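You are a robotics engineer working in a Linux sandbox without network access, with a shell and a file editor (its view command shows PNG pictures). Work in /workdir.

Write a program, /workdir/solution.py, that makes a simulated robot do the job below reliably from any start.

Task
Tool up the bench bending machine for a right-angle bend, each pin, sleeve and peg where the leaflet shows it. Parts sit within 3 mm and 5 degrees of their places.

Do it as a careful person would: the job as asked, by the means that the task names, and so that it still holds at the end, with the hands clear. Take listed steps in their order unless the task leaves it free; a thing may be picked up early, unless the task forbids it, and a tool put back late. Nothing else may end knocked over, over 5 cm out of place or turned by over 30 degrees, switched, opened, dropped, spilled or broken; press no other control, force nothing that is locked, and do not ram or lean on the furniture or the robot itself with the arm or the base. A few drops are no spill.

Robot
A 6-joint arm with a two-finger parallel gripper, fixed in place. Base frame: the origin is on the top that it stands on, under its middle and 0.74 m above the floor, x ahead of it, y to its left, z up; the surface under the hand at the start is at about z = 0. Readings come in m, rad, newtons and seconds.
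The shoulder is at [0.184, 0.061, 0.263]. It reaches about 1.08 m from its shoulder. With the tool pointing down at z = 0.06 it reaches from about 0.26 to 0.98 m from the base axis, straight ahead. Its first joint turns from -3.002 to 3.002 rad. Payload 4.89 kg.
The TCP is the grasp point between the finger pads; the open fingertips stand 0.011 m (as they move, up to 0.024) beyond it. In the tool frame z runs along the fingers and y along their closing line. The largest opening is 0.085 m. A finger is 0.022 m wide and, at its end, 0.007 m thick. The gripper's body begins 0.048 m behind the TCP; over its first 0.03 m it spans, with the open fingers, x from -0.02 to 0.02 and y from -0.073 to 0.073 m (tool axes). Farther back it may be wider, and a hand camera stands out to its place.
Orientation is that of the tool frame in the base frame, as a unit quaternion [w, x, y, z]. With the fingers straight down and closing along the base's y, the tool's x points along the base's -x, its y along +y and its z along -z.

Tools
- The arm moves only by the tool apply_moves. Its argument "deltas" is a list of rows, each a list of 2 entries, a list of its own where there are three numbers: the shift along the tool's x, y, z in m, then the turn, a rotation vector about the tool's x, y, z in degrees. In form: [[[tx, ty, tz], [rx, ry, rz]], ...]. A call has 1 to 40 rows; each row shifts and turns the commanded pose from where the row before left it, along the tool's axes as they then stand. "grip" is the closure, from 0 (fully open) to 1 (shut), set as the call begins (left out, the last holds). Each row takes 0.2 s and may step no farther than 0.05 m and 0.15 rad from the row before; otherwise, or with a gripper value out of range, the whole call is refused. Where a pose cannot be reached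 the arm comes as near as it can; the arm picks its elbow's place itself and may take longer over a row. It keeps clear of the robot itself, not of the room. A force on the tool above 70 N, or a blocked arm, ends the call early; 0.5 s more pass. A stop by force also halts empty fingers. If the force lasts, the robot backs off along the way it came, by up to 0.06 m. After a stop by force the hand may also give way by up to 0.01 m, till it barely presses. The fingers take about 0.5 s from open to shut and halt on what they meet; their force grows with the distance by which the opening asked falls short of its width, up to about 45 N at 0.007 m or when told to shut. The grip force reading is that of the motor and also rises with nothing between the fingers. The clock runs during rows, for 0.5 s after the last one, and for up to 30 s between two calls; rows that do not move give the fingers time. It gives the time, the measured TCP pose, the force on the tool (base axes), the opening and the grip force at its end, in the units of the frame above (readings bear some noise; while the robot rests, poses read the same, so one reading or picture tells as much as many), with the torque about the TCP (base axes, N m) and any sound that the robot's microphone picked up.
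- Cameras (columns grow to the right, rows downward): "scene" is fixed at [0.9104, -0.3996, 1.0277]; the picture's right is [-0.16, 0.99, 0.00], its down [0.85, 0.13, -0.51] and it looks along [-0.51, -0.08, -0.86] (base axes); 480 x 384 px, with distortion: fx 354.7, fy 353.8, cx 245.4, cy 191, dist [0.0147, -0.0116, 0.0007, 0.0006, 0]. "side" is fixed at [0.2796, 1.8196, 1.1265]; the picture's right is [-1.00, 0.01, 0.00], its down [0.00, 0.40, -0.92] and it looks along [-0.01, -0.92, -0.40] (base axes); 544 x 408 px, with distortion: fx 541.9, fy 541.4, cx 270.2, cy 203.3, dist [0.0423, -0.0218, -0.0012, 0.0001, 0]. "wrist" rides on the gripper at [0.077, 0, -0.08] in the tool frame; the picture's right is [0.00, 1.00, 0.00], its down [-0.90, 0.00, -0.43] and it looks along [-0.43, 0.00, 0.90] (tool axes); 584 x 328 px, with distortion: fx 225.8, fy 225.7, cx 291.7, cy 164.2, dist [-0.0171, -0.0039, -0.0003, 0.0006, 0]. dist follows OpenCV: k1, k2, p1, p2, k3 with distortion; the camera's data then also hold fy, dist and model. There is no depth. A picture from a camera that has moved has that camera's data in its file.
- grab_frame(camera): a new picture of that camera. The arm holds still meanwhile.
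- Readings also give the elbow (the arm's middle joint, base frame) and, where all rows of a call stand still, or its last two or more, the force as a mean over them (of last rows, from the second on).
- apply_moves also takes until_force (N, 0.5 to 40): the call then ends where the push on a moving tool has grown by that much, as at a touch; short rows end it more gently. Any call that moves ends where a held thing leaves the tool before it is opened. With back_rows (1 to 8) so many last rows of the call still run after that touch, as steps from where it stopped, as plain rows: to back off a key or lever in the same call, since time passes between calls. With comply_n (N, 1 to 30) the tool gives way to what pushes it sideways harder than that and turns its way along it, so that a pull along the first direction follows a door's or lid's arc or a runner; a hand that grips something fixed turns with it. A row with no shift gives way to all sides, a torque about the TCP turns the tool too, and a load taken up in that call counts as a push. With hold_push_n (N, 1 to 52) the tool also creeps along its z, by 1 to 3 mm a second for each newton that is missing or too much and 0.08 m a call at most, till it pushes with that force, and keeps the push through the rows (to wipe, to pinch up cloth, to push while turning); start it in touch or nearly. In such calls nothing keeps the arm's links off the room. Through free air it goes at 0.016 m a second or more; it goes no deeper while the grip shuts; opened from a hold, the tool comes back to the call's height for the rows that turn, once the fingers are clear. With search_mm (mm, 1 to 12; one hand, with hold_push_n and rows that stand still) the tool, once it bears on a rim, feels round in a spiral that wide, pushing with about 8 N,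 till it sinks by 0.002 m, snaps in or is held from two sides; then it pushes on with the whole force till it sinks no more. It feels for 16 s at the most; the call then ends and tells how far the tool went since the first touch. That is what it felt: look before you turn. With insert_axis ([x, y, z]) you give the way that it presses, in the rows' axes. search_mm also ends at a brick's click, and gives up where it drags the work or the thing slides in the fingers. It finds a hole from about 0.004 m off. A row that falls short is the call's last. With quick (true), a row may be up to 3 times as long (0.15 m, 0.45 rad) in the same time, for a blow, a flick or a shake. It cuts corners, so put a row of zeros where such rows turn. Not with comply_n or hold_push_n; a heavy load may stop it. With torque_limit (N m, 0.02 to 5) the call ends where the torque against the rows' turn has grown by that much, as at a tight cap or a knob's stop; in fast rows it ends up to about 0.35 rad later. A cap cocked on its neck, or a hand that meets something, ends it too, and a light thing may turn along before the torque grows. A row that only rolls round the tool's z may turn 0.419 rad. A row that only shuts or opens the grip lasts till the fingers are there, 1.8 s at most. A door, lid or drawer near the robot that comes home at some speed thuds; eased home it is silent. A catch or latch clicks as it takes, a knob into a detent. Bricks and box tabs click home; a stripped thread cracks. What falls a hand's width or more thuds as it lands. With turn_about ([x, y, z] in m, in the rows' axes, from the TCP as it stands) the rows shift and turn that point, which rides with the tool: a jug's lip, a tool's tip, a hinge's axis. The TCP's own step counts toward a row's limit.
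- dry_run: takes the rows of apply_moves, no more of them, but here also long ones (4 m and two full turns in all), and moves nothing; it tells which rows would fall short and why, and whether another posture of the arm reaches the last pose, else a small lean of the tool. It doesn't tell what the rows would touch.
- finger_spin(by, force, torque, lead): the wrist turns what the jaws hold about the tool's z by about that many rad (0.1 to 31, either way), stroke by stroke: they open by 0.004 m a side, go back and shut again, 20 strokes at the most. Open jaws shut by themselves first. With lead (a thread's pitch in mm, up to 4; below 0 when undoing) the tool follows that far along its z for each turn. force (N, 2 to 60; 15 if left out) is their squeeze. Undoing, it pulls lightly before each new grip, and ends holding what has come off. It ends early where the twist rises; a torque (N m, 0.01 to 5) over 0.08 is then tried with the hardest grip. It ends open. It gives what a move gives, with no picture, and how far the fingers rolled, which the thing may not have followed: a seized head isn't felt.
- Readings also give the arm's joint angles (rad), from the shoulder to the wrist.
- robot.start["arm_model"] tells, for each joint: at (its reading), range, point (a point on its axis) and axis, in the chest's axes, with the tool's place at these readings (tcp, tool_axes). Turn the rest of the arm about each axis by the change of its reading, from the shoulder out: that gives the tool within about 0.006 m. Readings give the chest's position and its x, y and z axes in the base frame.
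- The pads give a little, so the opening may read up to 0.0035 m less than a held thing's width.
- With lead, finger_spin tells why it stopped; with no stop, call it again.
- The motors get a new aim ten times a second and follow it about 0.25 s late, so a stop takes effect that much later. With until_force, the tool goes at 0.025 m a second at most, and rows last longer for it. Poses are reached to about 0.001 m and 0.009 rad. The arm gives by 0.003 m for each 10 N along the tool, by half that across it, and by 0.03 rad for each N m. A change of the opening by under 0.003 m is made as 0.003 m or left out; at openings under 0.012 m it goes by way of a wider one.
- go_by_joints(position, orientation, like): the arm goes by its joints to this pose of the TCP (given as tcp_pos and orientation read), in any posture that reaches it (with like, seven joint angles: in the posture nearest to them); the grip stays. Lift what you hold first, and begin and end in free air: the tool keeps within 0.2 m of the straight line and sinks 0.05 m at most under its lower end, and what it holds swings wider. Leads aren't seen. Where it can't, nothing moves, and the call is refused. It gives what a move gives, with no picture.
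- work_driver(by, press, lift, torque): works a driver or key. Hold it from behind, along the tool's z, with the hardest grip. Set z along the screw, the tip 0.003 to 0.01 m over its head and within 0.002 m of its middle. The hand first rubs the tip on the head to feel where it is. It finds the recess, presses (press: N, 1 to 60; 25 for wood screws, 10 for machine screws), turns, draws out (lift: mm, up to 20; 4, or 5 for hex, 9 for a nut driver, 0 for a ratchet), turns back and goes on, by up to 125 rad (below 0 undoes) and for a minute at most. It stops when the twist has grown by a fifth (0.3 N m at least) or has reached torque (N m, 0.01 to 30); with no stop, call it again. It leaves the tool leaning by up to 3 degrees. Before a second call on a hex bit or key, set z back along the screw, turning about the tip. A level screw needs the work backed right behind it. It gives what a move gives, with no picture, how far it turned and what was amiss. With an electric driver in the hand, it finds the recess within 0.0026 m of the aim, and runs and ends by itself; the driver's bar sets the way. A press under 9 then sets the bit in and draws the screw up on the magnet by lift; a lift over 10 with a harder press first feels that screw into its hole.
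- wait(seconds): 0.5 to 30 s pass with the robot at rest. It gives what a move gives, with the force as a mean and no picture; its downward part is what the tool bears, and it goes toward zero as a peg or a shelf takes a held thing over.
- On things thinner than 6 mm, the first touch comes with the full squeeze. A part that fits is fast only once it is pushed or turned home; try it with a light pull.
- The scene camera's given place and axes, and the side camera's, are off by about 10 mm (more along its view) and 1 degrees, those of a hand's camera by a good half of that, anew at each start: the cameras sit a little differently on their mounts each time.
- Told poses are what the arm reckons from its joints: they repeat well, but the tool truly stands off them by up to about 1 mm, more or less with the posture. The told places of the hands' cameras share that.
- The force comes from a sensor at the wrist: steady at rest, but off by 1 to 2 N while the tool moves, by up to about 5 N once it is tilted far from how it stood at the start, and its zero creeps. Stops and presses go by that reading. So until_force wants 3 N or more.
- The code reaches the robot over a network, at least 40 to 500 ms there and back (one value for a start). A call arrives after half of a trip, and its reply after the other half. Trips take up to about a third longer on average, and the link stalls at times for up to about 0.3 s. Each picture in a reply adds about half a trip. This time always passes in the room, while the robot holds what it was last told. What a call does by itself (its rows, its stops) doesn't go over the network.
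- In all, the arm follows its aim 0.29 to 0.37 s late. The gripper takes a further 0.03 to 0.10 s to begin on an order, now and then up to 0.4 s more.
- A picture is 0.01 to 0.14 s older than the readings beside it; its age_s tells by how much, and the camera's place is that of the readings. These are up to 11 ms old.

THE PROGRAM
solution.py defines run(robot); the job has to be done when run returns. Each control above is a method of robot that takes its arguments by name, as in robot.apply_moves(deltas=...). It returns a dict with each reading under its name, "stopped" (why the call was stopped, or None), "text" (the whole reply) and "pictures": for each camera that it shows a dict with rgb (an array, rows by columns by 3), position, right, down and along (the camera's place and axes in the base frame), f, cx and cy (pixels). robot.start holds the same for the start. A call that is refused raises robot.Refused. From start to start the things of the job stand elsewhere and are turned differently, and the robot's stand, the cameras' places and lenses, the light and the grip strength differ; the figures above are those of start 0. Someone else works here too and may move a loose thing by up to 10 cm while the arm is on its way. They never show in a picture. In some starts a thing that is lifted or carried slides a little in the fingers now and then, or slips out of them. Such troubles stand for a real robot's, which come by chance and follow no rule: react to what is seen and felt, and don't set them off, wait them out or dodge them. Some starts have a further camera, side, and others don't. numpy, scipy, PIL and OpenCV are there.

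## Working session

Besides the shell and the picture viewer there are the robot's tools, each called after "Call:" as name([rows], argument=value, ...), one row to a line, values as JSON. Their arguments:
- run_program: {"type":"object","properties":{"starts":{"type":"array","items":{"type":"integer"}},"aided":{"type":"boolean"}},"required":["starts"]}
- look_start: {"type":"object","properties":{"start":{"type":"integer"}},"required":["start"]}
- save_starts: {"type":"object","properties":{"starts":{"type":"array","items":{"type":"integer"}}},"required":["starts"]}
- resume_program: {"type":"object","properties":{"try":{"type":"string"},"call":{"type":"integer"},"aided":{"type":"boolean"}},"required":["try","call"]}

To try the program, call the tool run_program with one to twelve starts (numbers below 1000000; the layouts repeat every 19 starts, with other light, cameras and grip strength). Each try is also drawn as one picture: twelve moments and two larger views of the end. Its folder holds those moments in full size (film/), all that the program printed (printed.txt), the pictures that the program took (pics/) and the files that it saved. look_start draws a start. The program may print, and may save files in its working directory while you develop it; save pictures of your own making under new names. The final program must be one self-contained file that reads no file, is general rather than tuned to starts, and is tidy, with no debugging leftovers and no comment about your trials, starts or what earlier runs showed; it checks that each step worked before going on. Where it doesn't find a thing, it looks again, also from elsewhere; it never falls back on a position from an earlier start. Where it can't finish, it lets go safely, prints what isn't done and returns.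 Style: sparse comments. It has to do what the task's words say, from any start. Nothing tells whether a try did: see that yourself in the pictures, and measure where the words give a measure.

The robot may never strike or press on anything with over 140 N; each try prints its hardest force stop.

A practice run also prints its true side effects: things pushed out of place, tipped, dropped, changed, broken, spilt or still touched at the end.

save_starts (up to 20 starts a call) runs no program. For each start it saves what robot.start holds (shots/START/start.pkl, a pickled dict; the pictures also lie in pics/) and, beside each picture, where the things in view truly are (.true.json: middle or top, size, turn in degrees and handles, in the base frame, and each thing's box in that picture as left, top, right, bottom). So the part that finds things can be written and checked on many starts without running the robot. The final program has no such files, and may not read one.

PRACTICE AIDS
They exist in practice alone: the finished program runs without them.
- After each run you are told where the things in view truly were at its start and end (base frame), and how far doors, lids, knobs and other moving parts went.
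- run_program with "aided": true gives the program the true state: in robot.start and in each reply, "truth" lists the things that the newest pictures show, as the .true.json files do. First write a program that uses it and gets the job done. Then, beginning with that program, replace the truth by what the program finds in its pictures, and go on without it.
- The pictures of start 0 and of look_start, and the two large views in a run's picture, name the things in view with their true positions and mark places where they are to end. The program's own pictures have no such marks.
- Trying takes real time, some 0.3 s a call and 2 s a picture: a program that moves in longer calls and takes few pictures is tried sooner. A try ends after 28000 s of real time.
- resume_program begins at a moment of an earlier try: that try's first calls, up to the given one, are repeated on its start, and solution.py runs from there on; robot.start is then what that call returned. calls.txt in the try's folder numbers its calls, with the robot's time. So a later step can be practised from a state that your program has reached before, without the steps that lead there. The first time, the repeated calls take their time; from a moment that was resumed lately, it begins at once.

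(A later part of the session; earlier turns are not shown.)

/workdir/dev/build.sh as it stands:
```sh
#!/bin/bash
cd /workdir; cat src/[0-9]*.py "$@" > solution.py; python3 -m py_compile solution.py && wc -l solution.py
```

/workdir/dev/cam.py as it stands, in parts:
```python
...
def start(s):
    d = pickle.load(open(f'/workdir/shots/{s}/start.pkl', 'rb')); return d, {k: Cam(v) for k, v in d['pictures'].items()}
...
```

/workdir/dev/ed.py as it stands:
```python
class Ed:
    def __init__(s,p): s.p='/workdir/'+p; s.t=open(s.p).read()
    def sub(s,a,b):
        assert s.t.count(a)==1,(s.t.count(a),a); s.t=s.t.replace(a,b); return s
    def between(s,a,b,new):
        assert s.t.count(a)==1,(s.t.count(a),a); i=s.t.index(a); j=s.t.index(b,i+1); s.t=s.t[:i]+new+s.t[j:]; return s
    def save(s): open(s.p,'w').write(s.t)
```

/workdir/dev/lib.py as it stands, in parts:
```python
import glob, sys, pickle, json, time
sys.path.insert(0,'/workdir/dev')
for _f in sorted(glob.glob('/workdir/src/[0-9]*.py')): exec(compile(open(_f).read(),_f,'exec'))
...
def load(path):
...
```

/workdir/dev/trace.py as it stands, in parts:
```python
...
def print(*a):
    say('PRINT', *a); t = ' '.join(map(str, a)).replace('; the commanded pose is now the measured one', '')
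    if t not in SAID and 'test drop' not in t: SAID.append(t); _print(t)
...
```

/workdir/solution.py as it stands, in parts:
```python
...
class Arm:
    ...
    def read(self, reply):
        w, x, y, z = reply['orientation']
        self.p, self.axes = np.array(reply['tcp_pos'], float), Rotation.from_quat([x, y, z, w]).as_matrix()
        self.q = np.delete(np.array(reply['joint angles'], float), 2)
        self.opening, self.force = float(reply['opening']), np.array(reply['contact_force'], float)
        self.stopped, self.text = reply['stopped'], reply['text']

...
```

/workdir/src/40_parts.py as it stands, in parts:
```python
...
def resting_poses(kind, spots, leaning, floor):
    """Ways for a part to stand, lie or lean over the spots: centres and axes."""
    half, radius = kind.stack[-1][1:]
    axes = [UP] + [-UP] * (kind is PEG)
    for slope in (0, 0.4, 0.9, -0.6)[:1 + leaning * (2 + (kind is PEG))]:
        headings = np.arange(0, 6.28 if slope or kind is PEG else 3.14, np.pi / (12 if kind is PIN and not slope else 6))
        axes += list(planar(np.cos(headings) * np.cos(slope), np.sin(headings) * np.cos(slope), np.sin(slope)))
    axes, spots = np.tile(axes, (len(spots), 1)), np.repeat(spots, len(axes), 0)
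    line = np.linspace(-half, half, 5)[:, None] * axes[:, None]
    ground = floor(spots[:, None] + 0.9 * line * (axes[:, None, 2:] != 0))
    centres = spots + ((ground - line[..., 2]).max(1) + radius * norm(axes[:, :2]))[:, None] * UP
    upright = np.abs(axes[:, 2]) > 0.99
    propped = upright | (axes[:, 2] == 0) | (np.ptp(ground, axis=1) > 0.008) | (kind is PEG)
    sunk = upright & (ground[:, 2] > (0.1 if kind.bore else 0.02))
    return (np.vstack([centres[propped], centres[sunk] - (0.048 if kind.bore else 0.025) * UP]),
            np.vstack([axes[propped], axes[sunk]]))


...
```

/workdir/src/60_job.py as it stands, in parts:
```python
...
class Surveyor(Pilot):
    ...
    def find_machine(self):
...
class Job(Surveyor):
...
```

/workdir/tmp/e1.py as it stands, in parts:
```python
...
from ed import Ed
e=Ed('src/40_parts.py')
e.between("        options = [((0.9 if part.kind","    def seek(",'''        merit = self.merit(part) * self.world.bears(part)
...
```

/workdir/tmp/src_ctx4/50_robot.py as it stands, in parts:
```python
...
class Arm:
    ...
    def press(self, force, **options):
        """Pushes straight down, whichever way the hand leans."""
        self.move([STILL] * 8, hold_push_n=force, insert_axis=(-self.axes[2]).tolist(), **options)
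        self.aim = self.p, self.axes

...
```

View /workdir/tmp/a.png

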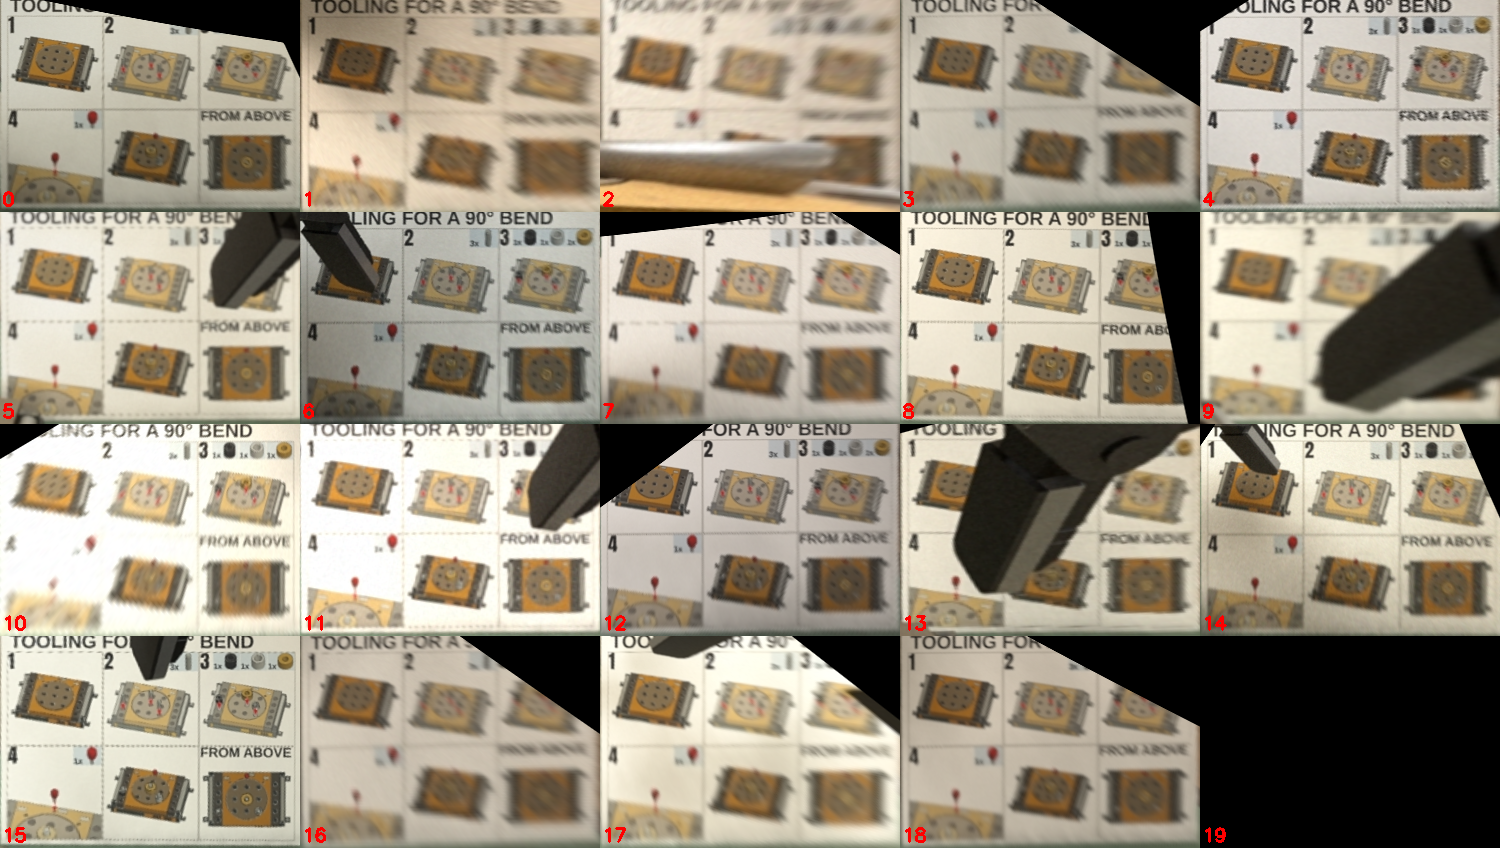

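```bash
cd /workdir && dev/build.sh dev/trace.py
```

```text
1921 solution.py
```

Call:
run_program(starts=[74,75,76,77,78,79,80,81,86,88,105,107])

```text
start 74: the program ran to its end; ended at 384 s after 203 calls; force stops 0; side effects: none; picture: runs/022_start74/film.png
truly, at the start (base frame, m): hardened pin middle [0.508, -0.51, 0.039], turned 111.0 degrees; large former middle [0.027, -0.28, 0.015], turned -169.0 degrees; hardened pin middle [0.449, -0.483, 0.039], turned -73.0 degrees; bright roller middle [-0.119, -0.41, 0.015], turned 124.0 degrees; hardened pin middle [0.484, -0.766, 0.043], turned 142.0 degrees; stop sleeve middle [-0.016, -0.393, 0.019], turned -155.0 degrees; angle peg middle [0.4, -0.707, 0.011], turned -123.0 degrees; pin holder middle [0.481, -0.728, 0.014], turned 142.0 degrees
truly, at the end (base frame, m): hardened pin middle [0.187, -0.447, 0.081], turned 81.0 degrees; large former middle [0.195, -0.527, 0.087], turned -118.0 degrees; hardened pin middle [0.195, -0.528, 0.081], turned -103.0 degrees; bright roller middle [0.187, -0.446, 0.087], turned 156.0 degrees; hardened pin middle [0.337, -0.572, 0.081], turned 132.0 degrees; stop sleeve middle [0.337, -0.572, 0.091], turned -93.0 degrees; angle peg middle [0.122, -0.616, 0.074], turned -51.0 degrees; leaflet middle [-0.247, -0.51, 0.133], turned 140.0 degrees
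cpu 45 views 45 machine F[ 193.9 -527.5] 140.1

start 75: the program ran to its end; ended at 424 s after 199 calls; force stops 0; side effects: none; picture: runs/022_start75/film.png
truly, at the start (base frame, m): hardened pin middle [0.58, -0.593, 0.039], turned -81.0 degrees; large former middle [0.161, -0.271, 0.015], turned 158.0 degrees; hardened pin middle [0.398, -0.476, 0.039], turned 52.0 degrees; bright roller middle [-0.067, -0.289, 0.015], turned -55.0 degrees; hardened pin middle [0.501, -0.497, 0.039], turned -24.0 degrees; stop sleeve middle [0.024, -0.353, 0.019], turned 93.0 degrees; angle peg middle [0.367, -0.767, 0.011], turned -94.0 degrees
truly, at the end (base frame, m): hardened pin middle [0.187, -0.457, 0.081], turned -113.0 degrees; large former middle [0.188, -0.538, 0.087], turned 159.0 degrees; hardened pin middle [0.327, -0.593, 0.081], turned 47.0 degrees; bright roller middle [0.187, -0.457, 0.087], turned -16.0 degrees; hardened pin middle [0.188, -0.539, 0.081], turned -60.0 degrees; stop sleeve middle [0.327, -0.593, 0.091], turned 156.0 degrees; angle peg middle [0.109, -0.622, 0.074], turned -24.0 degrees; pin holder middle [0.449, -0.765, 0.014], turned 166.0 degrees
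cpu 50 views 45 machine F[ 188.6 -538.8] 136.1

start 76: the program ran to its end; ended at 449 s after 206 calls; force stops 0; side effects: none; picture: runs/022_start76/film.png
truly, at the start (base frame, m): hardened pin middle [0.601, -0.397, 0.039], turned -174.0 degrees; large former middle [0.373, -0.248, 0.015], turned 109.0 degrees; hardened pin middle [0.569, -0.462, 0.039], turned -77.0 degrees; bright roller middle [0.223, -0.157, 0.015], turned -180.0 degrees; hardened pin middle [0.547, -0.718, 0.039], turned -24.0 degrees; stop sleeve middle [0.023, -0.245, 0.019], turned -180.0 degrees; angle peg middle [0.46, -0.579, 0.024], turned 99.0 degrees
truly, at the end (base frame, m): hardened pin middle [0.249, -0.322, 0.081], turned 152.0 degrees; large former middle [0.259, -0.403, 0.087], turned 84.0 degrees; hardened pin middle [0.403, -0.443, 0.081], turned -90.0 degrees; bright roller middle [0.249, -0.322, 0.087], turned 165.0 degrees; hardened pin middle [0.258, -0.404, 0.081], turned -39.0 degrees; stop sleeve middle [0.402, -0.443, 0.091], turned -55.0 degrees; angle peg middle [0.188, -0.494, 0.074], turned 75.0 degrees
cpu 52 views 45 machine F[ 258.5 -403.5] 141.7

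start 77: the program ran to its end; ended at 341 s after 177 calls; force stops 0; side effects: none; picture: runs/022_start77/film.png
truly, at the start (base frame, m): hardened pin middle [0.415, -0.727, 0.039], turned 97.0 degrees; large former middle [-0.018, -0.334, 0.015], turned -59.0 degrees; hardened pin middle [0.323, -0.75, 0.039], turned 150.0 degrees; bright roller middle [0.316, -0.536, 0.015], turned 34.0 degrees; hardened pin middle [0.495, -0.844, 0.039], turned -157.0 degrees; stop sleeve middle [-0.155, -0.424, 0.019], turned 118.0 degrees; angle peg middle [0.251, -0.833, 0.024], turned 131.0 degrees
truly, at the end (base frame, m): hardened pin middle [0.136, -0.536, 0.081], turned 77.0 degrees; large former middle [0.132, -0.618, 0.087], turned -21.0 degrees; hardened pin middle [0.266, -0.684, 0.081], turned 150.0 degrees; bright roller middle [0.136, -0.536, 0.087], turned 12.0 degrees; hardened pin middle [0.131, -0.618, 0.081], turned 173.0 degrees; stop sleeve middle [0.266, -0.684, 0.091], turned 167.0 degrees; angle peg middle [0.045, -0.695, 0.074], turned 110.0 degrees; pin holder middle [0.374, -0.812, 0.014], turned 131.0 degrees
cpu 40 views 39 machine F[ 131.6 -618.5] 131.4

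start 78: the program ran to its end; ended at 358 s after 175 calls; force stops 0; side effects: none; picture: runs/022_start78/film.png
truly, at the start (base frame, m): hardened pin middle [0.737, -0.611, 0.039], turned 162.0 degrees; large former middle [-0.031, -0.365, 0.015], turned 155.0 degrees; hardened pin middle [0.576, -0.491, 0.039], turned 1.0 degrees; bright roller middle [0.406, -0.279, 0.015], turned -57.0 degrees; hardened pin middle [0.533, -0.712, 0.043], turned 147.0 degrees; stop sleeve middle [0.109, -0.424, 0.019], turned -55.0 degrees; angle peg middle [0.49, -0.684, 0.03], turned 147.0 degrees; leaflet middle [-0.168, -0.526, 0.133], turned 158.0 degrees
truly, at the end (base frame, m): hardened pin middle [0.309, -0.513, 0.081], turned 127.0 degrees; large former middle [0.309, -0.513, 0.087], turned -147.0 degrees; hardened pin middle [0.457, -0.533, 0.081], turned -4.0 degrees; bright roller middle [0.288, -0.434, 0.087], turned -77.0 degrees; hardened pin middle [0.288, -0.434, 0.081], turned 132.0 degrees; stop sleeve middle [0.456, -0.533, 0.091], turned -15.0 degrees; angle peg middle [0.251, -0.612, 0.074], turned 132.0 degrees; pin holder middle [0.527, -0.675, 0.014], turned 147.0 degrees
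cpu 46 views 39 machine F[ 308.5 -512.7] 149.7

start 79: the program ran to its end; ended at 344 s after 181 calls; force stops 0; side effects: none; picture: runs/022_start79/film.png
truly, at the start (base frame, m): hardened pin middle [0.541, -0.649, 0.039], turned -84.0 degrees; large former middle [0.284, -0.38, 0.015], turned 37.0 degrees; hardened pin middle [0.452, -0.516, 0.039], turned 7.0 degrees; bright roller middle [-0.021, -0.369, 0.015], turned -135.0 degrees; hardened pin middle [0.31, -0.726, 0.039], turned -103.0 degrees; stop sleeve middle [-0.078, -0.327, 0.019], turned -48.0 degrees; angle peg middle [0.391, -0.724, 0.03], turned 134.0 degrees; leaflet middle [-0.273, -0.404, 0.133], turned 140.0 degrees
truly, at the end (base frame, m): hardened pin middle [0.176, -0.543, 0.081], turned -109.0 degrees; large former middle [0.176, -0.544, 0.087], turned 25.0 degrees; hardened pin middle [0.176, -0.462, 0.081], turned -26.0 degrees; bright roller middle [0.176, -0.461, 0.087], turned -93.0 degrees; hardened pin middle [0.314, -0.601, 0.081], turned -103.0 degrees; stop sleeve middle [0.313, -0.602, 0.091], turned 12.0 degrees; angle peg middle [0.094, -0.624, 0.074], turned 107.0 degrees; pin holder middle [0.429, -0.723, 0.014], turned 134.0 degrees
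cpu 43 views 39 machine F[ 175.4 -543.1] 134.4

start 80: the program ran to its end; ended at 639 s after 254 calls; force stops 0; side effects: none; picture: runs/022_start80/film.png
truly, at the start (base frame, m): hardened pin middle [0.522, -0.615, 0.039], turned 104.0 degrees; large former middle [0.009, -0.285, 0.015], turned -67.0 degrees; hardened pin middle [0.406, -0.697, 0.043], turned 131.0 degrees; bright roller middle [0.197, -0.271, 0.015], turned -96.0 degrees; hardened pin middle [0.503, -0.682, 0.039], turned -118.0 degrees; stop sleeve middle [0.001, -0.394, 0.019], turned -143.0 degrees; angle peg middle [0.306, -0.685, 0.024], turned -180.0 degrees
truly, at the end (base frame, m): hardened pin middle [0.191, -0.427, 0.081], turned 79.0 degrees; large former middle [0.19, -0.509, 0.087], turned -2.0 degrees; hardened pin middle [0.329, -0.566, 0.081], turned 124.0 degrees; bright roller middle [0.192, -0.427, 0.087], turned -95.0 degrees; hardened pin middle [0.191, -0.509, 0.081], turned -140.0 degrees; stop sleeve middle [0.33, -0.566, 0.091], turned -35.0 degrees; angle peg middle [0.111, -0.591, 0.074], turned 42.0 degrees; pin holder middle [0.403, -0.735, 0.014], turned 131.0 degrees
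The stop sleeve on the pin in the left rail: it slipped out of the fingers
The angle peg in the 90 degree hole: stopped on the way: stopped in row 8: the held thing left the tool
cpu 66 views 58 machine F[ 191.  -509.4] 135.0

start 81: the program ran to its end; ended at 370 s after 175 calls; force stops 0; side effects: none; picture: runs/022_start81/film.png
truly, at the start (base frame, m): hardened pin middle [0.478, -0.712, 0.039], turned 42.0 degrees; large former middle [-0.132, -0.297, 0.015], turned -39.0 degrees; hardened pin middle [0.464, -0.596, 0.039], turned -103.0 degrees; bright roller middle [0.106, -0.234, 0.015], turned -132.0 degrees; hardened pin middle [0.471, -0.643, 0.039], turned 142.0 degrees; stop sleeve middle [-0.08, -0.371, 0.019], turned 89.0 degrees; angle peg middle [0.393, -0.53, 0.024], turned -25.0 degrees
truly, at the end (base frame, m): hardened pin middle [0.148, -0.527, 0.081], turned 21.0 degrees; large former middle [0.148, -0.527, 0.087], turned 34.0 degrees; hardened pin middle [0.16, -0.447, 0.081], turned -135.0 degrees; bright roller middle [0.16, -0.447, 0.087], turned -107.0 degrees; hardened pin middle [0.276, -0.604, 0.081], turned 127.0 degrees; stop sleeve middle [0.276, -0.604, 0.091], turned 155.0 degrees; angle peg middle [0.055, -0.596, 0.074], turned -62.0 degrees; leaflet middle [-0.256, -0.43, 0.133], turned 132.0 degrees
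cpu 41 views 39 machine F[ 147.7 -526.9] 126.5

start 86: the program ran to its end; ended at 509 s after 212 calls; force stops 0; side effects: none; picture: runs/022_start86/film.png
truly, at the start (base frame, m): hardened pin middle [0.664, 0.126, 0.039], turned 35.0 degrees; large former middle [0.49, 0.107, 0.015], turned -164.0 degrees; hardened pin middle [0.668, 0.05, 0.01], turned 5.0 degrees; bright roller middle [0.243, -0.199, 0.015], turned 118.0 degrees; hardened pin middle [0.738, -0.191, 0.039], turned 49.0 degrees; stop sleeve middle [0.11, -0.23, 0.019], turned -59.0 degrees; angle peg middle [0.708, -0.093, 0.024], turned 82.0 degrees; leaflet middle [0.119, -0.432, 0.133], turned -180.0 degrees
truly, at the end (base frame, m): hardened pin middle [0.412, -0.079, 0.081], turned 1.0 degrees; large former middle [0.477, -0.128, 0.087], turned 165.0 degrees; hardened pin middle [0.606, -0.053, 0.081], turned -21.0 degrees; bright roller middle [0.411, -0.078, 0.087], turned 155.0 degrees; hardened pin middle [0.477, -0.128, 0.081], turned 39.0 degrees; stop sleeve middle [0.606, -0.053, 0.091], turned -39.0 degrees; angle peg middle [0.492, -0.242, 0.074], turned -126.0 degrees; pin holder middle [0.773, -0.034, 0.014], turned -172.0 degrees
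cpu 53 views 45 machine F[ 476.6 -128.2] 187.5

start 88: the program ran to its end; ended at 636 s after 288 calls; force stops 0; side effects: none; picture: runs/022_start88/film.png
truly, at the start (base frame, m): hardened pin middle [0.146, 0.76, 0.039], turned 148.0 degrees; large former middle [0.275, 0.134, 0.015], turned -14.0 degrees; hardened pin middle [0.171, 0.601, 0.039], turned 74.0 degrees; bright roller middle [0.279, -0.008, 0.015], turned -109.0 degrees; hardened pin middle [0.312, 0.719, 0.039], turned 17.0 degrees; stop sleeve middle [0.22, 0.068, 0.019], turned -178.0 degrees; angle peg middle [0.419, 0.628, 0.011], turned -171.0 degrees
truly, at the end (base frame, m): 
The bright roller on the front right pin: stopped on the way: stopped in row 7: the held thing left the tool
The large former on the centre pin: stopped on the way: stopped in row 8: the held thing left the tool
cpu 65 views 66 machine F[314.  366.8] 259.3

start 105: the program ran to its end; ended at 550 s after 228 calls; force stops 0; side effects: none; picture: runs/022_start105/film.png
truly, at the start (base frame, m): hardened pin middle [0.664, 0.126, 0.039], turned 35.0 degrees; large former middle [0.49, 0.107, 0.015], turned -164.0 degrees; hardened pin middle [0.668, 0.05, 0.01], turned 5.0 degrees; bright roller middle [0.243, -0.199, 0.015], turned 118.0 degrees; hardened pin middle [0.738, -0.191, 0.039], turned 49.0 degrees; stop sleeve middle [0.11, -0.23, 0.019], turned -59.0 degrees; angle peg middle [0.708, -0.093, 0.024], turned 82.0 degrees
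truly, at the end (base frame, m): hardened pin middle [0.412, -0.079, 0.081], turned 4.0 degrees; large former middle [0.477, -0.129, 0.087], turned 161.0 degrees; hardened pin middle [0.606, -0.053, 0.081], turned -21.0 degrees; bright roller middle [0.411, -0.079, 0.087], turned 164.0 degrees; hardened pin middle [0.477, -0.128, 0.081], turned 39.0 degrees; stop sleeve middle [0.606, -0.052, 0.091], turned -50.0 degrees; angle peg middle [0.492, -0.242, 0.074], turned -152.0 degrees; pin holder middle [0.773, -0.034, 0.014], turned -172.0 degrees
cpu 57 views 48 machine F[ 476.9 -128.7] 187.5

start 107: the program ran to its end; ended at 570 s after 243 calls; force stops 0; side effects: none; picture: runs/022_start107/film.png
truly, at the start (base frame, m): hardened pin middle [0.146, 0.76, 0.039], turned 148.0 degrees; large former middle [0.275, 0.134, 0.015], turned -14.0 degrees; hardened pin middle [0.171, 0.601, 0.039], turned 74.0 degrees; bright roller middle [0.279, -0.008, 0.015], turned -109.0 degrees; hardened pin middle [0.312, 0.719, 0.039], turned 17.0 degrees; stop sleeve middle [0.22, 0.068, 0.019], turned -178.0 degrees; angle peg middle [0.419, 0.628, 0.011], turned -171.0 degrees
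truly, at the end (base frame, m): hardened pin middle [0.315, 0.366, 0.081], turned 108.0 degrees; large former middle [0.315, 0.366, 0.087], turned 12.0 degrees; hardened pin middle [0.284, 0.513, 0.081], turned 74.0 degrees; bright roller middle [0.246, 0.321, 0.087], turned -66.0 degrees; hardened pin middle [0.247, 0.321, 0.081], turned -4.0 degrees; stop sleeve middle [0.284, 0.513, 0.091], turned -94.0 degrees; angle peg middle [0.427, 0.346, 0.074], turned -45.0 degrees; leaflet middle [0.497, -0.039, 0.133], turned -103.0 degrees
The large former on the centre pin: it slipped out of the fingers
cpu 59 views 56 machine F[314.3 366.7] 259.2
```

```bash
cd /workdir && python3 - <<'E'
import pickle,cv2
W=pickle.load(open('tmp/worlds.pkl','rb')); print([t['centre'] for t in W[4][1] if t['name']=='pin holder'])
im=cv2.imread('runs/022_start88/film.png'); cv2.imwrite('tmp/a.png',im[600:])
E
grep -h "holder()" runs/022_start80/log.txt runs/021_start4/log.txt | cut -c1-70 | sed -n '1,12p' | sed 's/  */ /g' | paste -sd'|'; grep -h "follow stopped" runs/022*/log.txt | grep -v "changed by as much" | cut -c1-150; grep -h "!!" runs/022*/log.txt | grep -o "Trouble.*" | cut -c1-70 | sort | uniq -c; grep -c "press(10\|press(30" runs/022*/log.txt | grep -v ":0"; grep "inspect 0" runs/022_start88/log.txt | cut -c1-80
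```

```text
[[0.402, -0.735, 0.014]]
 92 holder() -> [0.6157, F[ 402.4 -735. ] 131.3] | 447 holder() -> [0, None] | 731 holder() -> [0.5783, F[ 402.7 -735.1] 130.9] | 69 holder() -> [0.614, F[ 403.4 -735.6] 131.3] | 197 holder() -> [0.6305, F[ 403.4 -735.4] 131.3] | 302 holder() -> [0.597, F[ 409.2 -742.3] 131.5] | 441 holder() -> [0.6147, F[ 410. -742.3] 131.2] | 506 holder() -> [0.5843, F[ 409.9 -742.8] 131.3] | 565 holder() -> [0.6087, F[ 410.1 -742. ] 131.7] | 705 holder() -> [0.6227, F[ 409.4 -742.1] 131.5] | 856 holder() -> [0.496, F[ 410.4 -742.7] 131.7] | 903 holder() -> [0.5566, F[ 409.6 -742.8] 131.2] 
 546   follow stopped [275.3 136.6  89. ] stopped in row 5: the held thing left the tool; the commanded pose is now the measured one
 420   follow stopped [  -0.4 -392.9   72.8] stopped in row 3: the held thing left the tool; the commanded pose is now the measured one
 703   follow stopped [ 289.4 -787.4  271.6] stopped in row 8: the held thing left the tool; the commanded pose is now the measured one
 456   follow stopped [359.5 126.3 188.8] stopped in row 7: the held thing left the tool; the commanded pose is now the measured one
 637   follow stopped [329.7 244.8 180. ] stopped in row 8: the held thing left the tool; the commanded pose is now the measured one
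      4 Trouble('it slipped out of the fingers')
      2 Trouble('stopped on the way: stopped in row 7: the held thing left the
      4 Trouble('stopped on the way: stopped in row 8: the held thing left the
runs/022_start107/log.txt:4
runs/022_start75/log.txt:2
runs/022_start76/log.txt:2
runs/022_start77/log.txt:2
runs/022_start79/log.txt:1
runs/022_start80/log.txt:2
runs/022_start86/log.txt:2
runs/022_start88/log.txt:2
 853  merit inspect 0.34 sleeve@[281.7 514.1  90.4] ax[0. 0. 1.]
 854  merit inspect 0.36 roller@[246.5 320.2  87.1] ax[0. 0. 1.]
 854  merit inspect 0.40 former@[313.4 366.2  87. ] ax[0. 0. 1.]
 854  merit inspect 0.70 le peg@[426.2 345.6  73.9] ax[0. 0. 1.]
```

View /workdir/tmp/a.png

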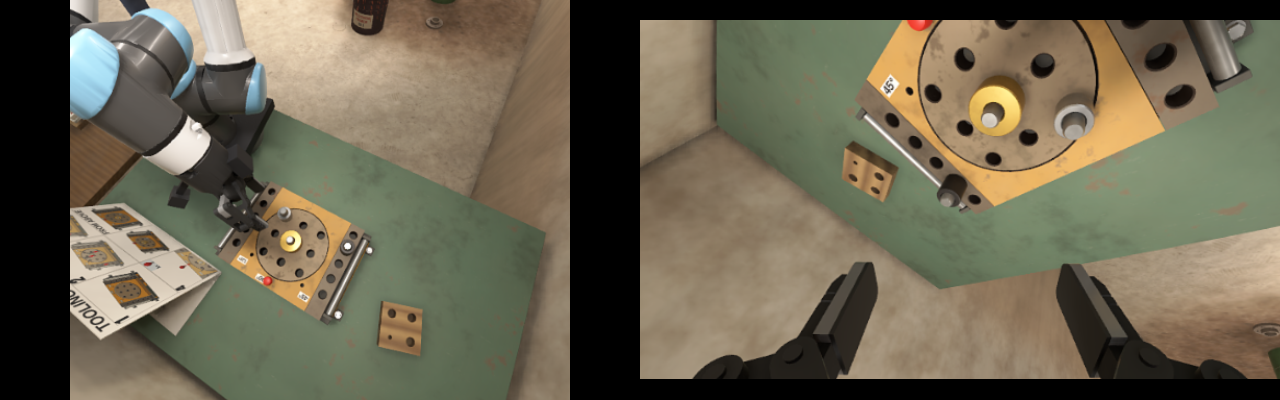

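```bash
cd /workdir && for s in 107 75 76 77 79 86; do sed 's/  */ /g' runs/022_start$s/log.txt | grep -B2 -A2 "press(10" | grep -v merit | cut -d' ' -f3- | sed 's/stopped in row.*//; s/-> None//' | cut -c1-80 | paste -sd'|'; done; dev/build.sh; python3 -m pyflakes solution.py 2>&1 | head; python3 - <<'E'
import ast,re
s=open('/workdir/solution.py').read(); t=ast.parse(s); names=set()
for n in ast.walk(t):
    if isinstance(n,(ast.FunctionDef,ast.ClassDef)): names.add(n.name)
    elif isinstance(n,ast.Name) and isinstance(n.ctx,ast.Store): names.add(n.id)
    elif isinstance(n,ast.Attribute) and isinstance(n.ctx,ast.Store): names.add(n.attr)
    elif isinstance(n,ast.alias): names.add(n.name)
print([n for n in names if len(re.findall(r'\b%s\b'%n,s))<2])
for f in ast.walk(t):
    if isinstance(f,ast.FunctionDef):
        st={n.id for n in ast.walk(f) if isinstance(n,ast.Name) and isinstance(n.ctx,ast.Store)}|{a.arg for a in f.args.args}
        ld={n.id for n in ast.walk(f) if isinstance(n,ast.Name) and isinstance(n.ctx,ast.Load)}
        if st-ld-{'_','self'}: print(f.name,st-ld-{'_','self'})
L=s.split('\n'); print(sum(len(l)>120 for l in L),max(map(len,L)))
E
grep -n "#" solution.py | cut -c1-140
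```

```text
check_grip(False)  sleeve@[-4.2 0. 14.3] ax[ 0.5 0. -0.87] v27|follow stopped [281.2 516.1 109. ] |press(10, 5)  p[282.6 515. 109. ] f[-1. 2. -0.] |press(30)  p[282.4 515.4 108.6] f[-3. -9. 30.] |lower(cost 0.0 lean 29 , 0.048) -> True off [ 1.5 -0.4 3.2] f[-3. -9. 30.]|--|check_grip(False)  le peg@[-7.1 -0. 27.6] ax[ 0.79 0. -0.61] v51|follow stopped [429.3 328. 115. ] |press(10, 5)  p[430.4 327.4 107.1] f[ 0. -0. 1.] |press(30)  p[430.7 326.8 96.5] f[-7. -0. 30.] |lower(cost 0.0 lean 52 , 0.022) -> True off [ 1.4 -1.4 -0.1] f[-7. -0. 30.]
check_grip(False)  le peg@[ 1.8 -0. 29.6] ax[-0.5 -0. -0.87] v40|follow stopped [ 122.4 -623.7 113.8] |press(10, 5)  p[ 124.3 -626.3 104.2] f[-1. 0. -0.] |press(30)  p[ 125. -626.3 98.4] f[-2. 11. 30.] |lower(cost 0.0 lean -30 , 0.022) -> True off [ 2.5 -3.1 -2.1] f[-2. 11. 30.]
check_grip(False)  le peg@[ 0.5 0. 27.9] ax[ 0. 0. -1.] v40|follow stopped [ 186.9 -493.9 116.9] |press(10, 5)  p[ 185.2 -493.6 111.1] f[-2. 0. -0.] |press(30)  p[ 186. -493.6 101.3] f[ 1. 4. 27.] |lower(cost 0.0 lean 0 , 0.022) -> True off [-1.4 -0.5 -0.6] f[ 1. 4. 27.]
check_grip(False)  le peg@[ 0.3 -0. 28.3] ax[-0. -0. -1.] v34|follow stopped [ 46. -695. 114.4] |press(10, 5)  p[ 46.3 -696.5 111.2] f[-0. 0. 0.] |press(30)  p[ 46. -696.3 102.3] f[ 2. 12. 31.] |lower(cost 0.0 lean 0 , 0.022) -> True off [-0.1 -2.2 0. ] f[ 2. 12. 31.]
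check_grip(False)  le peg@[ 0.3 -0. 27.9] ax[ 0. 0. -1.] v34|follow stopped [ 93.5 -622.7 108.8] |press(10, 5)  p[ 92.8 -623.1 101.8] f[-0. -1. 1.] |lower(cost 0.0 lean 0 , 0.022) -> True off [-0.8 -0.4 -0.1] f[-0. -1. 1.]|put -> le peg@[ 93.9 -622.8 74. ] ax[-0. -0. 1.] 
check_grip(False)  le peg@[-6.8 0. 27.7] ax[ 0.8 -0. -0.61] v40|follow stopped [ 478.1 -252.4 111.1] |press(10, 5)  p[ 476.8 -252.6 99.9] f[-0. 1. -2.] |press(30)  p[ 476.9 -253.3 94.6] f[ 0. 5. 28.] |lower(cost 0.0 lean 52 , 0.022) -> True off [-0.8 -0.5 -1.9] f[ 0. 5. 28.]
1820 solution.py
python3.13: No module named pyflakes
['run', 'numpy']
seek {'radius'}
45 151
14:# The machine, in its own frame: origin under the turntable, y towards the angle labels.
81:# ---------------------------------------------------------------- the arm's geometry
155:KNUCKLE = 0.082  # room round the forearm's end, which stands out beyond the wrist
220:# ---------------------------------------------------------------- the bench and what is on it
232:# A kind of part: a stack of cylinders (from, to, radius) along its axis, its bore, the rounding of its ends.
240:# One quarter of the machine: top, roller, base and foot.
246:SAG = 0.02  # room under a carried part, in case it slides in the fingers
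292:        self.ceiling = LEAFLET[2]  # until the bench is surveyed, everything below counts as taken
427:# ---------------------------------------------------------------- grasps
429:# way: tool poses from free air to the grasp or place; entry: the posture at its beginning.
434:TIP_ROOM = 0.009 * UP  # heights are well known, so fingertips may come close to what lies under them
675:# ---------------------------------------------------------------- pictures
867:# ---------------------------------------------------------------- finding things
1188:# ---------------------------------------------------------------- driving the robot
1284:# ---------------------------------------------------------------- the job
1286:# The leaflet's steps. A slot's height is that of the part's middle; depth is how far it goes in or over.
1543:                self.faint -= 0.03  # a false alarm: the pictures are poor
```

```bash
cd /workdir && sed -i 's/        half, radius = kind.stack\[-1\]\[1:\]\n        cores/X/' src/40_parts.py && python3 - <<'E'
import sys; sys.path.insert(0,'/workdir/dev')
from ed import Ed
Ed('src/40_parts.py').sub("        half, radius = kind.stack[-1][1:]\n        cores","        half = kind.stack[-1][1]\n        cores").save()
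E
cat > dev/blind.py <<'E'


# ==== development only: the start pictures show nothing; only the machine is sought
def work(self):
    for picture in self.robot.start['pictures'].values():
        picture['rgb'] = np.full_like(picture['rgb'], 100)
    self.find_machine()
Job.work = work
Job.open_slots = lambda self: []
E
dev/build.sh dev/trace.py dev/blind.py
```

```text
1930 solution.py
```

Call:
run_program(starts=[1,10,12,15], aided=true)

```text
start 1: the program ran to its end; ended at 18 s after 5 calls; force stops 0; side effects: none; picture: runs/023_start1/film.png
truly, at the start (base frame, m): hardened pin middle [0.414, -0.727, 0.039], turned 96.0 degrees; large former middle [-0.018, -0.334, 0.015], turned -59.0 degrees; hardened pin middle [0.322, -0.75, 0.039], turned 150.0 degrees; bright roller middle [0.316, -0.536, 0.015], turned 34.0 degrees; hardened pin middle [0.495, -0.844, 0.039], turned -157.0 degrees; stop sleeve middle [-0.155, -0.424, 0.019], turned 118.0 degrees; angle peg middle [0.25, -0.833, 0.024], turned 131.0 degrees; leaflet middle [-0.304, -0.528, 0.133], turned 127.0 degrees
truly, at the end (base frame, m): hardened pin middle [0.414, -0.727, 0.039], turned 96.0 degrees; large former middle [-0.018, -0.334, 0.015], turned -59.0 degrees; hardened pin middle [0.322, -0.75, 0.039], turned 150.0 degrees; bright roller middle [0.316, -0.536, 0.015], turned 34.0 degrees; hardened pin middle [0.495, -0.844, 0.039], turned -157.0 degrees; stop sleeve middle [-0.155, -0.424, 0.019], turned 118.0 degrees; angle peg middle [0.25, -0.833, 0.024], turned 131.0 degrees
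cpu 7 views 2 machine F[ 124.5 -607.6] 131.3

start 10: the program ran to its end; ended at 23 s after 6 calls; force stops 0; side effects: none; picture: runs/023_start10/film.png
truly, at the start (base frame, m): hardened pin middle [0.664, 0.126, 0.039], turned 35.0 degrees; large former middle [0.49, 0.107, 0.015], turned -164.0 degrees; hardened pin middle [0.668, 0.05, 0.01], turned 5.0 degrees; bright roller middle [0.243, -0.199, 0.015], turned 118.0 degrees; hardened pin middle [0.738, -0.191, 0.039], turned 49.0 degrees; stop sleeve middle [0.11, -0.23, 0.019], turned -59.0 degrees; angle peg middle [0.708, -0.093, 0.024], turned 82.0 degrees; pin holder middle [0.773, -0.034, 0.014], turned -172.0 degrees
truly, at the end (base frame, m): hardened pin middle [0.664, 0.126, 0.039], turned 35.0 degrees; large former middle [0.49, 0.107, 0.015], turned -164.0 degrees; hardened pin middle [0.668, 0.05, 0.01], turned 5.0 degrees; bright roller middle [0.243, -0.199, 0.015], turned 118.0 degrees; hardened pin middle [0.738, -0.191, 0.039], turned 49.0 degrees; stop sleeve middle [0.11, -0.23, 0.019], turned -59.0 degrees; angle peg middle [0.708, -0.093, 0.024], turned 82.0 degrees
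cpu 7 views 2 machine F[ 483.  -135.6] 187.8

start 12: the program ran to its end; ended at 20 s after 6 calls; force stops 0; side effects: none; picture: runs/023_start12/film.png
truly, at the start (base frame, m): hardened pin middle [0.146, 0.76, 0.039], turned 148.0 degrees; large former middle [0.275, 0.134, 0.015], turned -14.0 degrees; hardened pin middle [0.171, 0.601, 0.039], turned 74.0 degrees; bright roller middle [0.279, -0.008, 0.015], turned -109.0 degrees; hardened pin middle [0.312, 0.719, 0.039], turned 17.0 degrees; stop sleeve middle [0.22, 0.068, 0.019], turned -178.0 degrees; angle peg middle [0.418, 0.628, 0.011], turned -171.0 degrees
truly, at the end (base frame, m): hardened pin middle [0.146, 0.76, 0.039], turned 148.0 degrees; large former middle [0.275, 0.134, 0.015], turned -14.0 degrees; hardened pin middle [0.171, 0.601, 0.039], turned 74.0 degrees; bright roller middle [0.279, -0.008, 0.015], turned -109.0 degrees; hardened pin middle [0.312, 0.719, 0.039], turned 17.0 degrees; stop sleeve middle [0.22, 0.068, 0.019], turned -178.0 degrees; angle peg middle [0.418, 0.628, 0.011], turned -171.0 degrees
cpu 7 views 2 machine F[313.4 365. ] 259.4

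start 15: the program ran to its end; ended at 27 s after 7 calls; force stops 0; side effects: none; picture: runs/023_start15/film.png
truly, at the start (base frame, m): hardened pin middle [0.607, -0.507, 0.039], turned -99.0 degrees; large former middle [0.369, -0.159, 0.015], turned 38.0 degrees; hardened pin middle [0.556, -0.314, 0.039], turned -175.0 degrees; bright roller middle [0.036, -0.409, 0.015], turned 50.0 degrees; hardened pin middle [0.61, -0.588, 0.039], turned -141.0 degrees; stop sleeve middle [0.1, -0.269, 0.019], turned 168.0 degrees; angle peg middle [0.524, -0.621, 0.028], turned 100.0 degrees; leaflet middle [-0.108, -0.507, 0.133], turned 145.0 degrees
truly, at the end (base frame, m): hardened pin middle [0.607, -0.507, 0.039], turned -99.0 degrees; large former middle [0.369, -0.159, 0.015], turned 38.0 degrees; hardened pin middle [0.556, -0.314, 0.039], turned -175.0 degrees; bright roller middle [0.036, -0.409, 0.015], turned 50.0 degrees; hardened pin middle [0.61, -0.588, 0.039], turned -141.0 degrees; stop sleeve middle [0.1, -0.269, 0.019], turned 168.0 degrees; angle peg middle [0.524, -0.621, 0.028], turned 100.0 degrees
cpu 7 views 2 machine F[ 308.9 -466.1] 144.8
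```

```bash
cd /workdir && dev/build.sh dev/trace.py; for s in 67 53; do grep -A5 "PRINT.*\(slipped\|left the tool\)" runs/018_start$s/log.txt | grep "PRINT\|look_at" | sed 's/  */ /g' | cut -c1-110; done; for s in 67 53; do echo $s; grep grab_frame runs/018_start$s/calls.txt | awk 'NR>=25 && NR<=42 {printf "v%d:%s ", NR-1, $1}'; echo; done
```

```text
1921 solution.py
67
v24:77 v25:86 v26:93 v27:96 v28:107 v29:109 v30:112 v31:114 v32:116 v33:118 v34:120 v35:122 v36:124 v37:126 v38:128 v39:130 v40:132 v41:134 
53
v24:90 v25:99 v26:107 v27:110 v28:126 v29:128 v30:130 v31:132 v32:134 v33:136 v34:138 v35:141 v36:148 v37:156 v38:159 v39:168 v40:181 v41:184 
```

```bash
cd /workdir && for s in 67 53; do grep -A6 "advance.*!!" runs/018_start$s/log.txt | grep "!!\|look_at" | sed 's/  */ /g' | cut -c1-130 | head -2; done
```

```text
 327 advance(stop sleeve on the pin in the left rail, 0) !! Trouble('the fingers missed')
 339 look_at(arr(77, 3), [0.25, 0.35], 4, arr(77,)) -> [v31, v32, v33, v34] p[ 167.1 -297.4 174.6] o0.0853
 345 advance(bright roller on the front right pin, 0) !! Trouble('stopped on the way: stopped in row 7: the held thing left the to
 368 look_at(arr(105, 3), [0.25, 0.35], 4, arr(105,)) -> [v28, v29, v30, v31] p[ 92.5 -521.7 269.4] o0.0851
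```

Call:
resume_program(try="018_start67", call=114)

```text
start 67: the program ran to its end; ended at 1829 s after 666 calls; force stops 0; side effects: none; picture: runs/024_start67/film.png
truly, at the start (base frame, m): hardened pin middle [0.664, 0.126, 0.039], turned 35.0 degrees; large former middle [0.49, 0.107, 0.015], turned -164.0 degrees; hardened pin middle [0.668, 0.05, 0.01], turned 5.0 degrees; bright roller middle [0.243, -0.199, 0.015], turned 118.0 degrees; hardened pin middle [0.738, -0.191, 0.039], turned 49.0 degrees; stop sleeve middle [0.11, -0.23, 0.019], turned -59.0 degrees; angle peg middle [0.708, -0.093, 0.024], turned 82.0 degrees; leaflet middle [0.119, -0.432, 0.133], turned -180.0 degrees
truly, at the end (base frame, m): hardened pin middle [0.412, -0.078, 0.081], turned -1.0 degrees; large former middle [0.477, -0.128, 0.087], turned 158.0 degrees; hardened pin middle [0.606, -0.053, 0.081], turned -21.0 degrees; bright roller middle [0.412, -0.079, 0.087], turned 164.0 degrees; hardened pin middle [0.477, -0.128, 0.081], turned 44.0 degrees; stop sleeve middle [0.126, -0.135, 0.019], turned -59.0 degrees; angle peg middle [0.492, -0.242, 0.074], turned -83.0 degrees
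The stop sleeve on the pin in the left rail: it cannot be taken
The stop sleeve on the pin in the left rail: it was not found
The stop sleeve on the pin in the left rail: something is in the way of the fingers
Not done: stop sleeve on the pin in the left rail
cpu 231 views 271 machine F[ 477.4 -128.4] 187.5
```

Call:
resume_program(try="018_start53", call=126)

```text
start 53: the program ran to its end; ended at 2409 s after 806 calls; force stops 0; side effects: none; picture: runs/025_start53/film.png
truly, at the start (base frame, m): hardened pin middle [0.607, -0.507, 0.039], turned -99.0 degrees; large former middle [0.369, -0.159, 0.015], turned 38.0 degrees; hardened pin middle [0.556, -0.314, 0.039], turned -175.0 degrees; bright roller middle [0.036, -0.409, 0.015], turned 50.0 degrees; hardened pin middle [0.61, -0.588, 0.039], turned -141.0 degrees; stop sleeve middle [0.1, -0.269, 0.019], turned 168.0 degrees; angle peg middle [0.524, -0.621, 0.028], turned 100.0 degrees; leaflet middle [-0.108, -0.507, 0.133], turned 145.0 degrees
truly, at the end (base frame, m): hardened pin middle [0.462, -0.492, 0.081], turned -111.0 degrees; large former middle [0.316, -0.46, 0.087], turned -33.0 degrees; hardened pin middle [0.302, -0.378, 0.081], turned 160.0 degrees; bright roller middle [0.302, -0.378, 0.087], turned 64.0 degrees; hardened pin middle [0.316, -0.46, 0.081], turned -164.0 degrees; stop sleeve middle [0.461, -0.492, 0.091], turned -118.0 degrees; angle peg middle [0.25, -0.552, 0.074], turned 75.0 degrees; pin holder middle [0.517, -0.66, 0.014], turned 126.0 degrees
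The pin in the left rail: it cannot be taken
The pin in the left rail: it was not found
The bright roller on the front right pin: stopped on the way: stopped in row 24: the held thing left the tool
The bright roller on the front right pin: stopped on the way: stopped in row 10: the held thing left the tool
The large former on the centre pin: it slipped out of the fingers
The large former on the centre pin: stopped on the way: stopped in row 11: the held thing left the tool
Not done: pin in the left rail
cpu 497 views 346 machine F[ 316.  -459.2] 144.7
```

```bash
cd /workdir && export OMP_NUM_THREADS=1 OPENBLAS_NUM_THREADS=1 && grep -c "blocked" runs/02[45]*/log.txt; sed 's/  */ /g' runs/024_start67/log.txt | grep "seek(stop\|examine -> sleeve\|advance(stop.*!!\|approach(sleeve" | sed 's/seek(stop sleeve, //; s/ on the pin in the left rail//; s/, \[[^]]*\], \([0-9.]*\).*) ->/ \1 ->/' | cut -c1-100 | head -24; sed 's/  */ /g' runs/024_start67/log.txt | grep -B4 "pick.*in the way" | cut -c1-170 | head -12;  sed 's/  */ /g' runs/024_start67/log.txt | grep -m3 "look_at.*sleeve" | cut -c1-140
```

```text
runs/024_start67/log.txt:0
runs/025_start53/log.txt:0
 297 False 1 -> [0.2174, sleeve@[ 125. -134.6 19. ] ax[0. 0. 1.]] 
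 316 True 0.05 -> [0.2504, sleeve@[ 125.5 -135.2 19. ] ax[0. 0. 1.]] 
 316 examine -> sleeve@[ 125.5 -135.1 19. ] ax[0. 0. 1.] 
 611 True 0.05 -> [0, None] 
 611 advance(stop sleeve, 0) !! Trouble('it cannot be taken')
 629 False 0.32 -> [0, None] 
 630 True 0.32 -> [0.1116, sleeve@[ 494.8 -133.2 91. ] ax[0. 0. 1.]] 
 665 False 0.5 -> [0, None] 
 666 True 0.5 -> [0.201, sleeve@[-93.8 97.1 94.3] ax[-0.98 -0.01 0.22]] 
 717 False 0.9 -> [0.1957, sleeve@[ 125.3 -134.9 19. ] ax[0. 0. 1.]] 
 719 True 0.9 -> [0.1953, sleeve@[ 125.3 -135. 19. ] ax[0. 0. 1.]] 
 738 True 0.05 -> [0, None] 
 738 advance(stop sleeve, 1) !! Trouble('it was not found')
 762 False 0.32 -> [0, None] 
 762 True 0.32 -> [0.1112, sleeve@[134.4 8.7 118.3] ax[-0.95 -0.03 0.31]] 
 794 False 0.5 -> [0.1873, sleeve@[ 126. -134.9 19. ] ax[0. 0. 1.]] 
 795 True 0.5 -> [0.2011, sleeve@[-89.5 97.8 94.1] ax[-0.37 -0.84 0.39]] 
 846 False 0.9 -> [0.2218, sleeve@[ 125.3 -134.8 19. ] ax[0. 0. 1.]] 
 847 True 0.9 -> [0.2218, sleeve@[ 125.2 -134.8 19. ] ax[0. 0. 1.]] 
 870 True 0.05 -> [0, None] 
 870 advance(stop sleeve, 2) !! Trouble('it was not found')
 894 False 0.32 -> [0.1952, sleeve@[ 125.6 -134.7 19. ] ax[0. 0. 1.]] 
 895 True 0.32 -> [0.2072, sleeve@[ 125.6 -134.7 19. ] ax[0. 0. 1.]] 
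 909 True 0.05 -> [0.2454, sleeve@[ 125.6 -135.2 19. ] ax[0. 0. 1.]] 
1146 approach(sleeve@[103.4 74.5 119.6] ax[0. 0.62 0.78], cost -1.5 lean 83 )
1161 recheck([v130]) -> False p[126.8 184.7 138.8] o0.0542
1161 approach -> sleeve@[103.4 74.5 119.6] ax[0. 0.62 0.78] 
1167 follow stopped [106.8 105.6 129.5] REACH [ 0.883 0.51 2.353 1.422 2.011 -0.063]
1172 pick(sleeve@[103.4 74.5 119.6] ax[0. 0.62 0.78], cost -1.5 lean 83 ) !! Trouble('something is in the way of the fingers')
 315 look_at(arr(4, 3), [0.17, 0.27], 3, sleeve@[ 125. -134.6 19. ] ax[0. 0. 1.]) -> [v17, v18, v19] p[ 192.9 -206.3 152.2] o0.0853
 611 look_at(arr(4, 3), [0.17, 0.27], 3, sleeve@[ 125.5 -135.1 19. ] ax[0. 0. 1.]) -> [v50, v51, v52] p[ 189.9 -149.3 145.1] o0.0853
 666 look_at(arr(4, 3), [0.17, 0.27], 3, sleeve@[-93.8 97.1 94.3] ax[-0.98 -0.01 0.22]) -> [] p[ 25.2 -349.6 301.9] o0.0853
```

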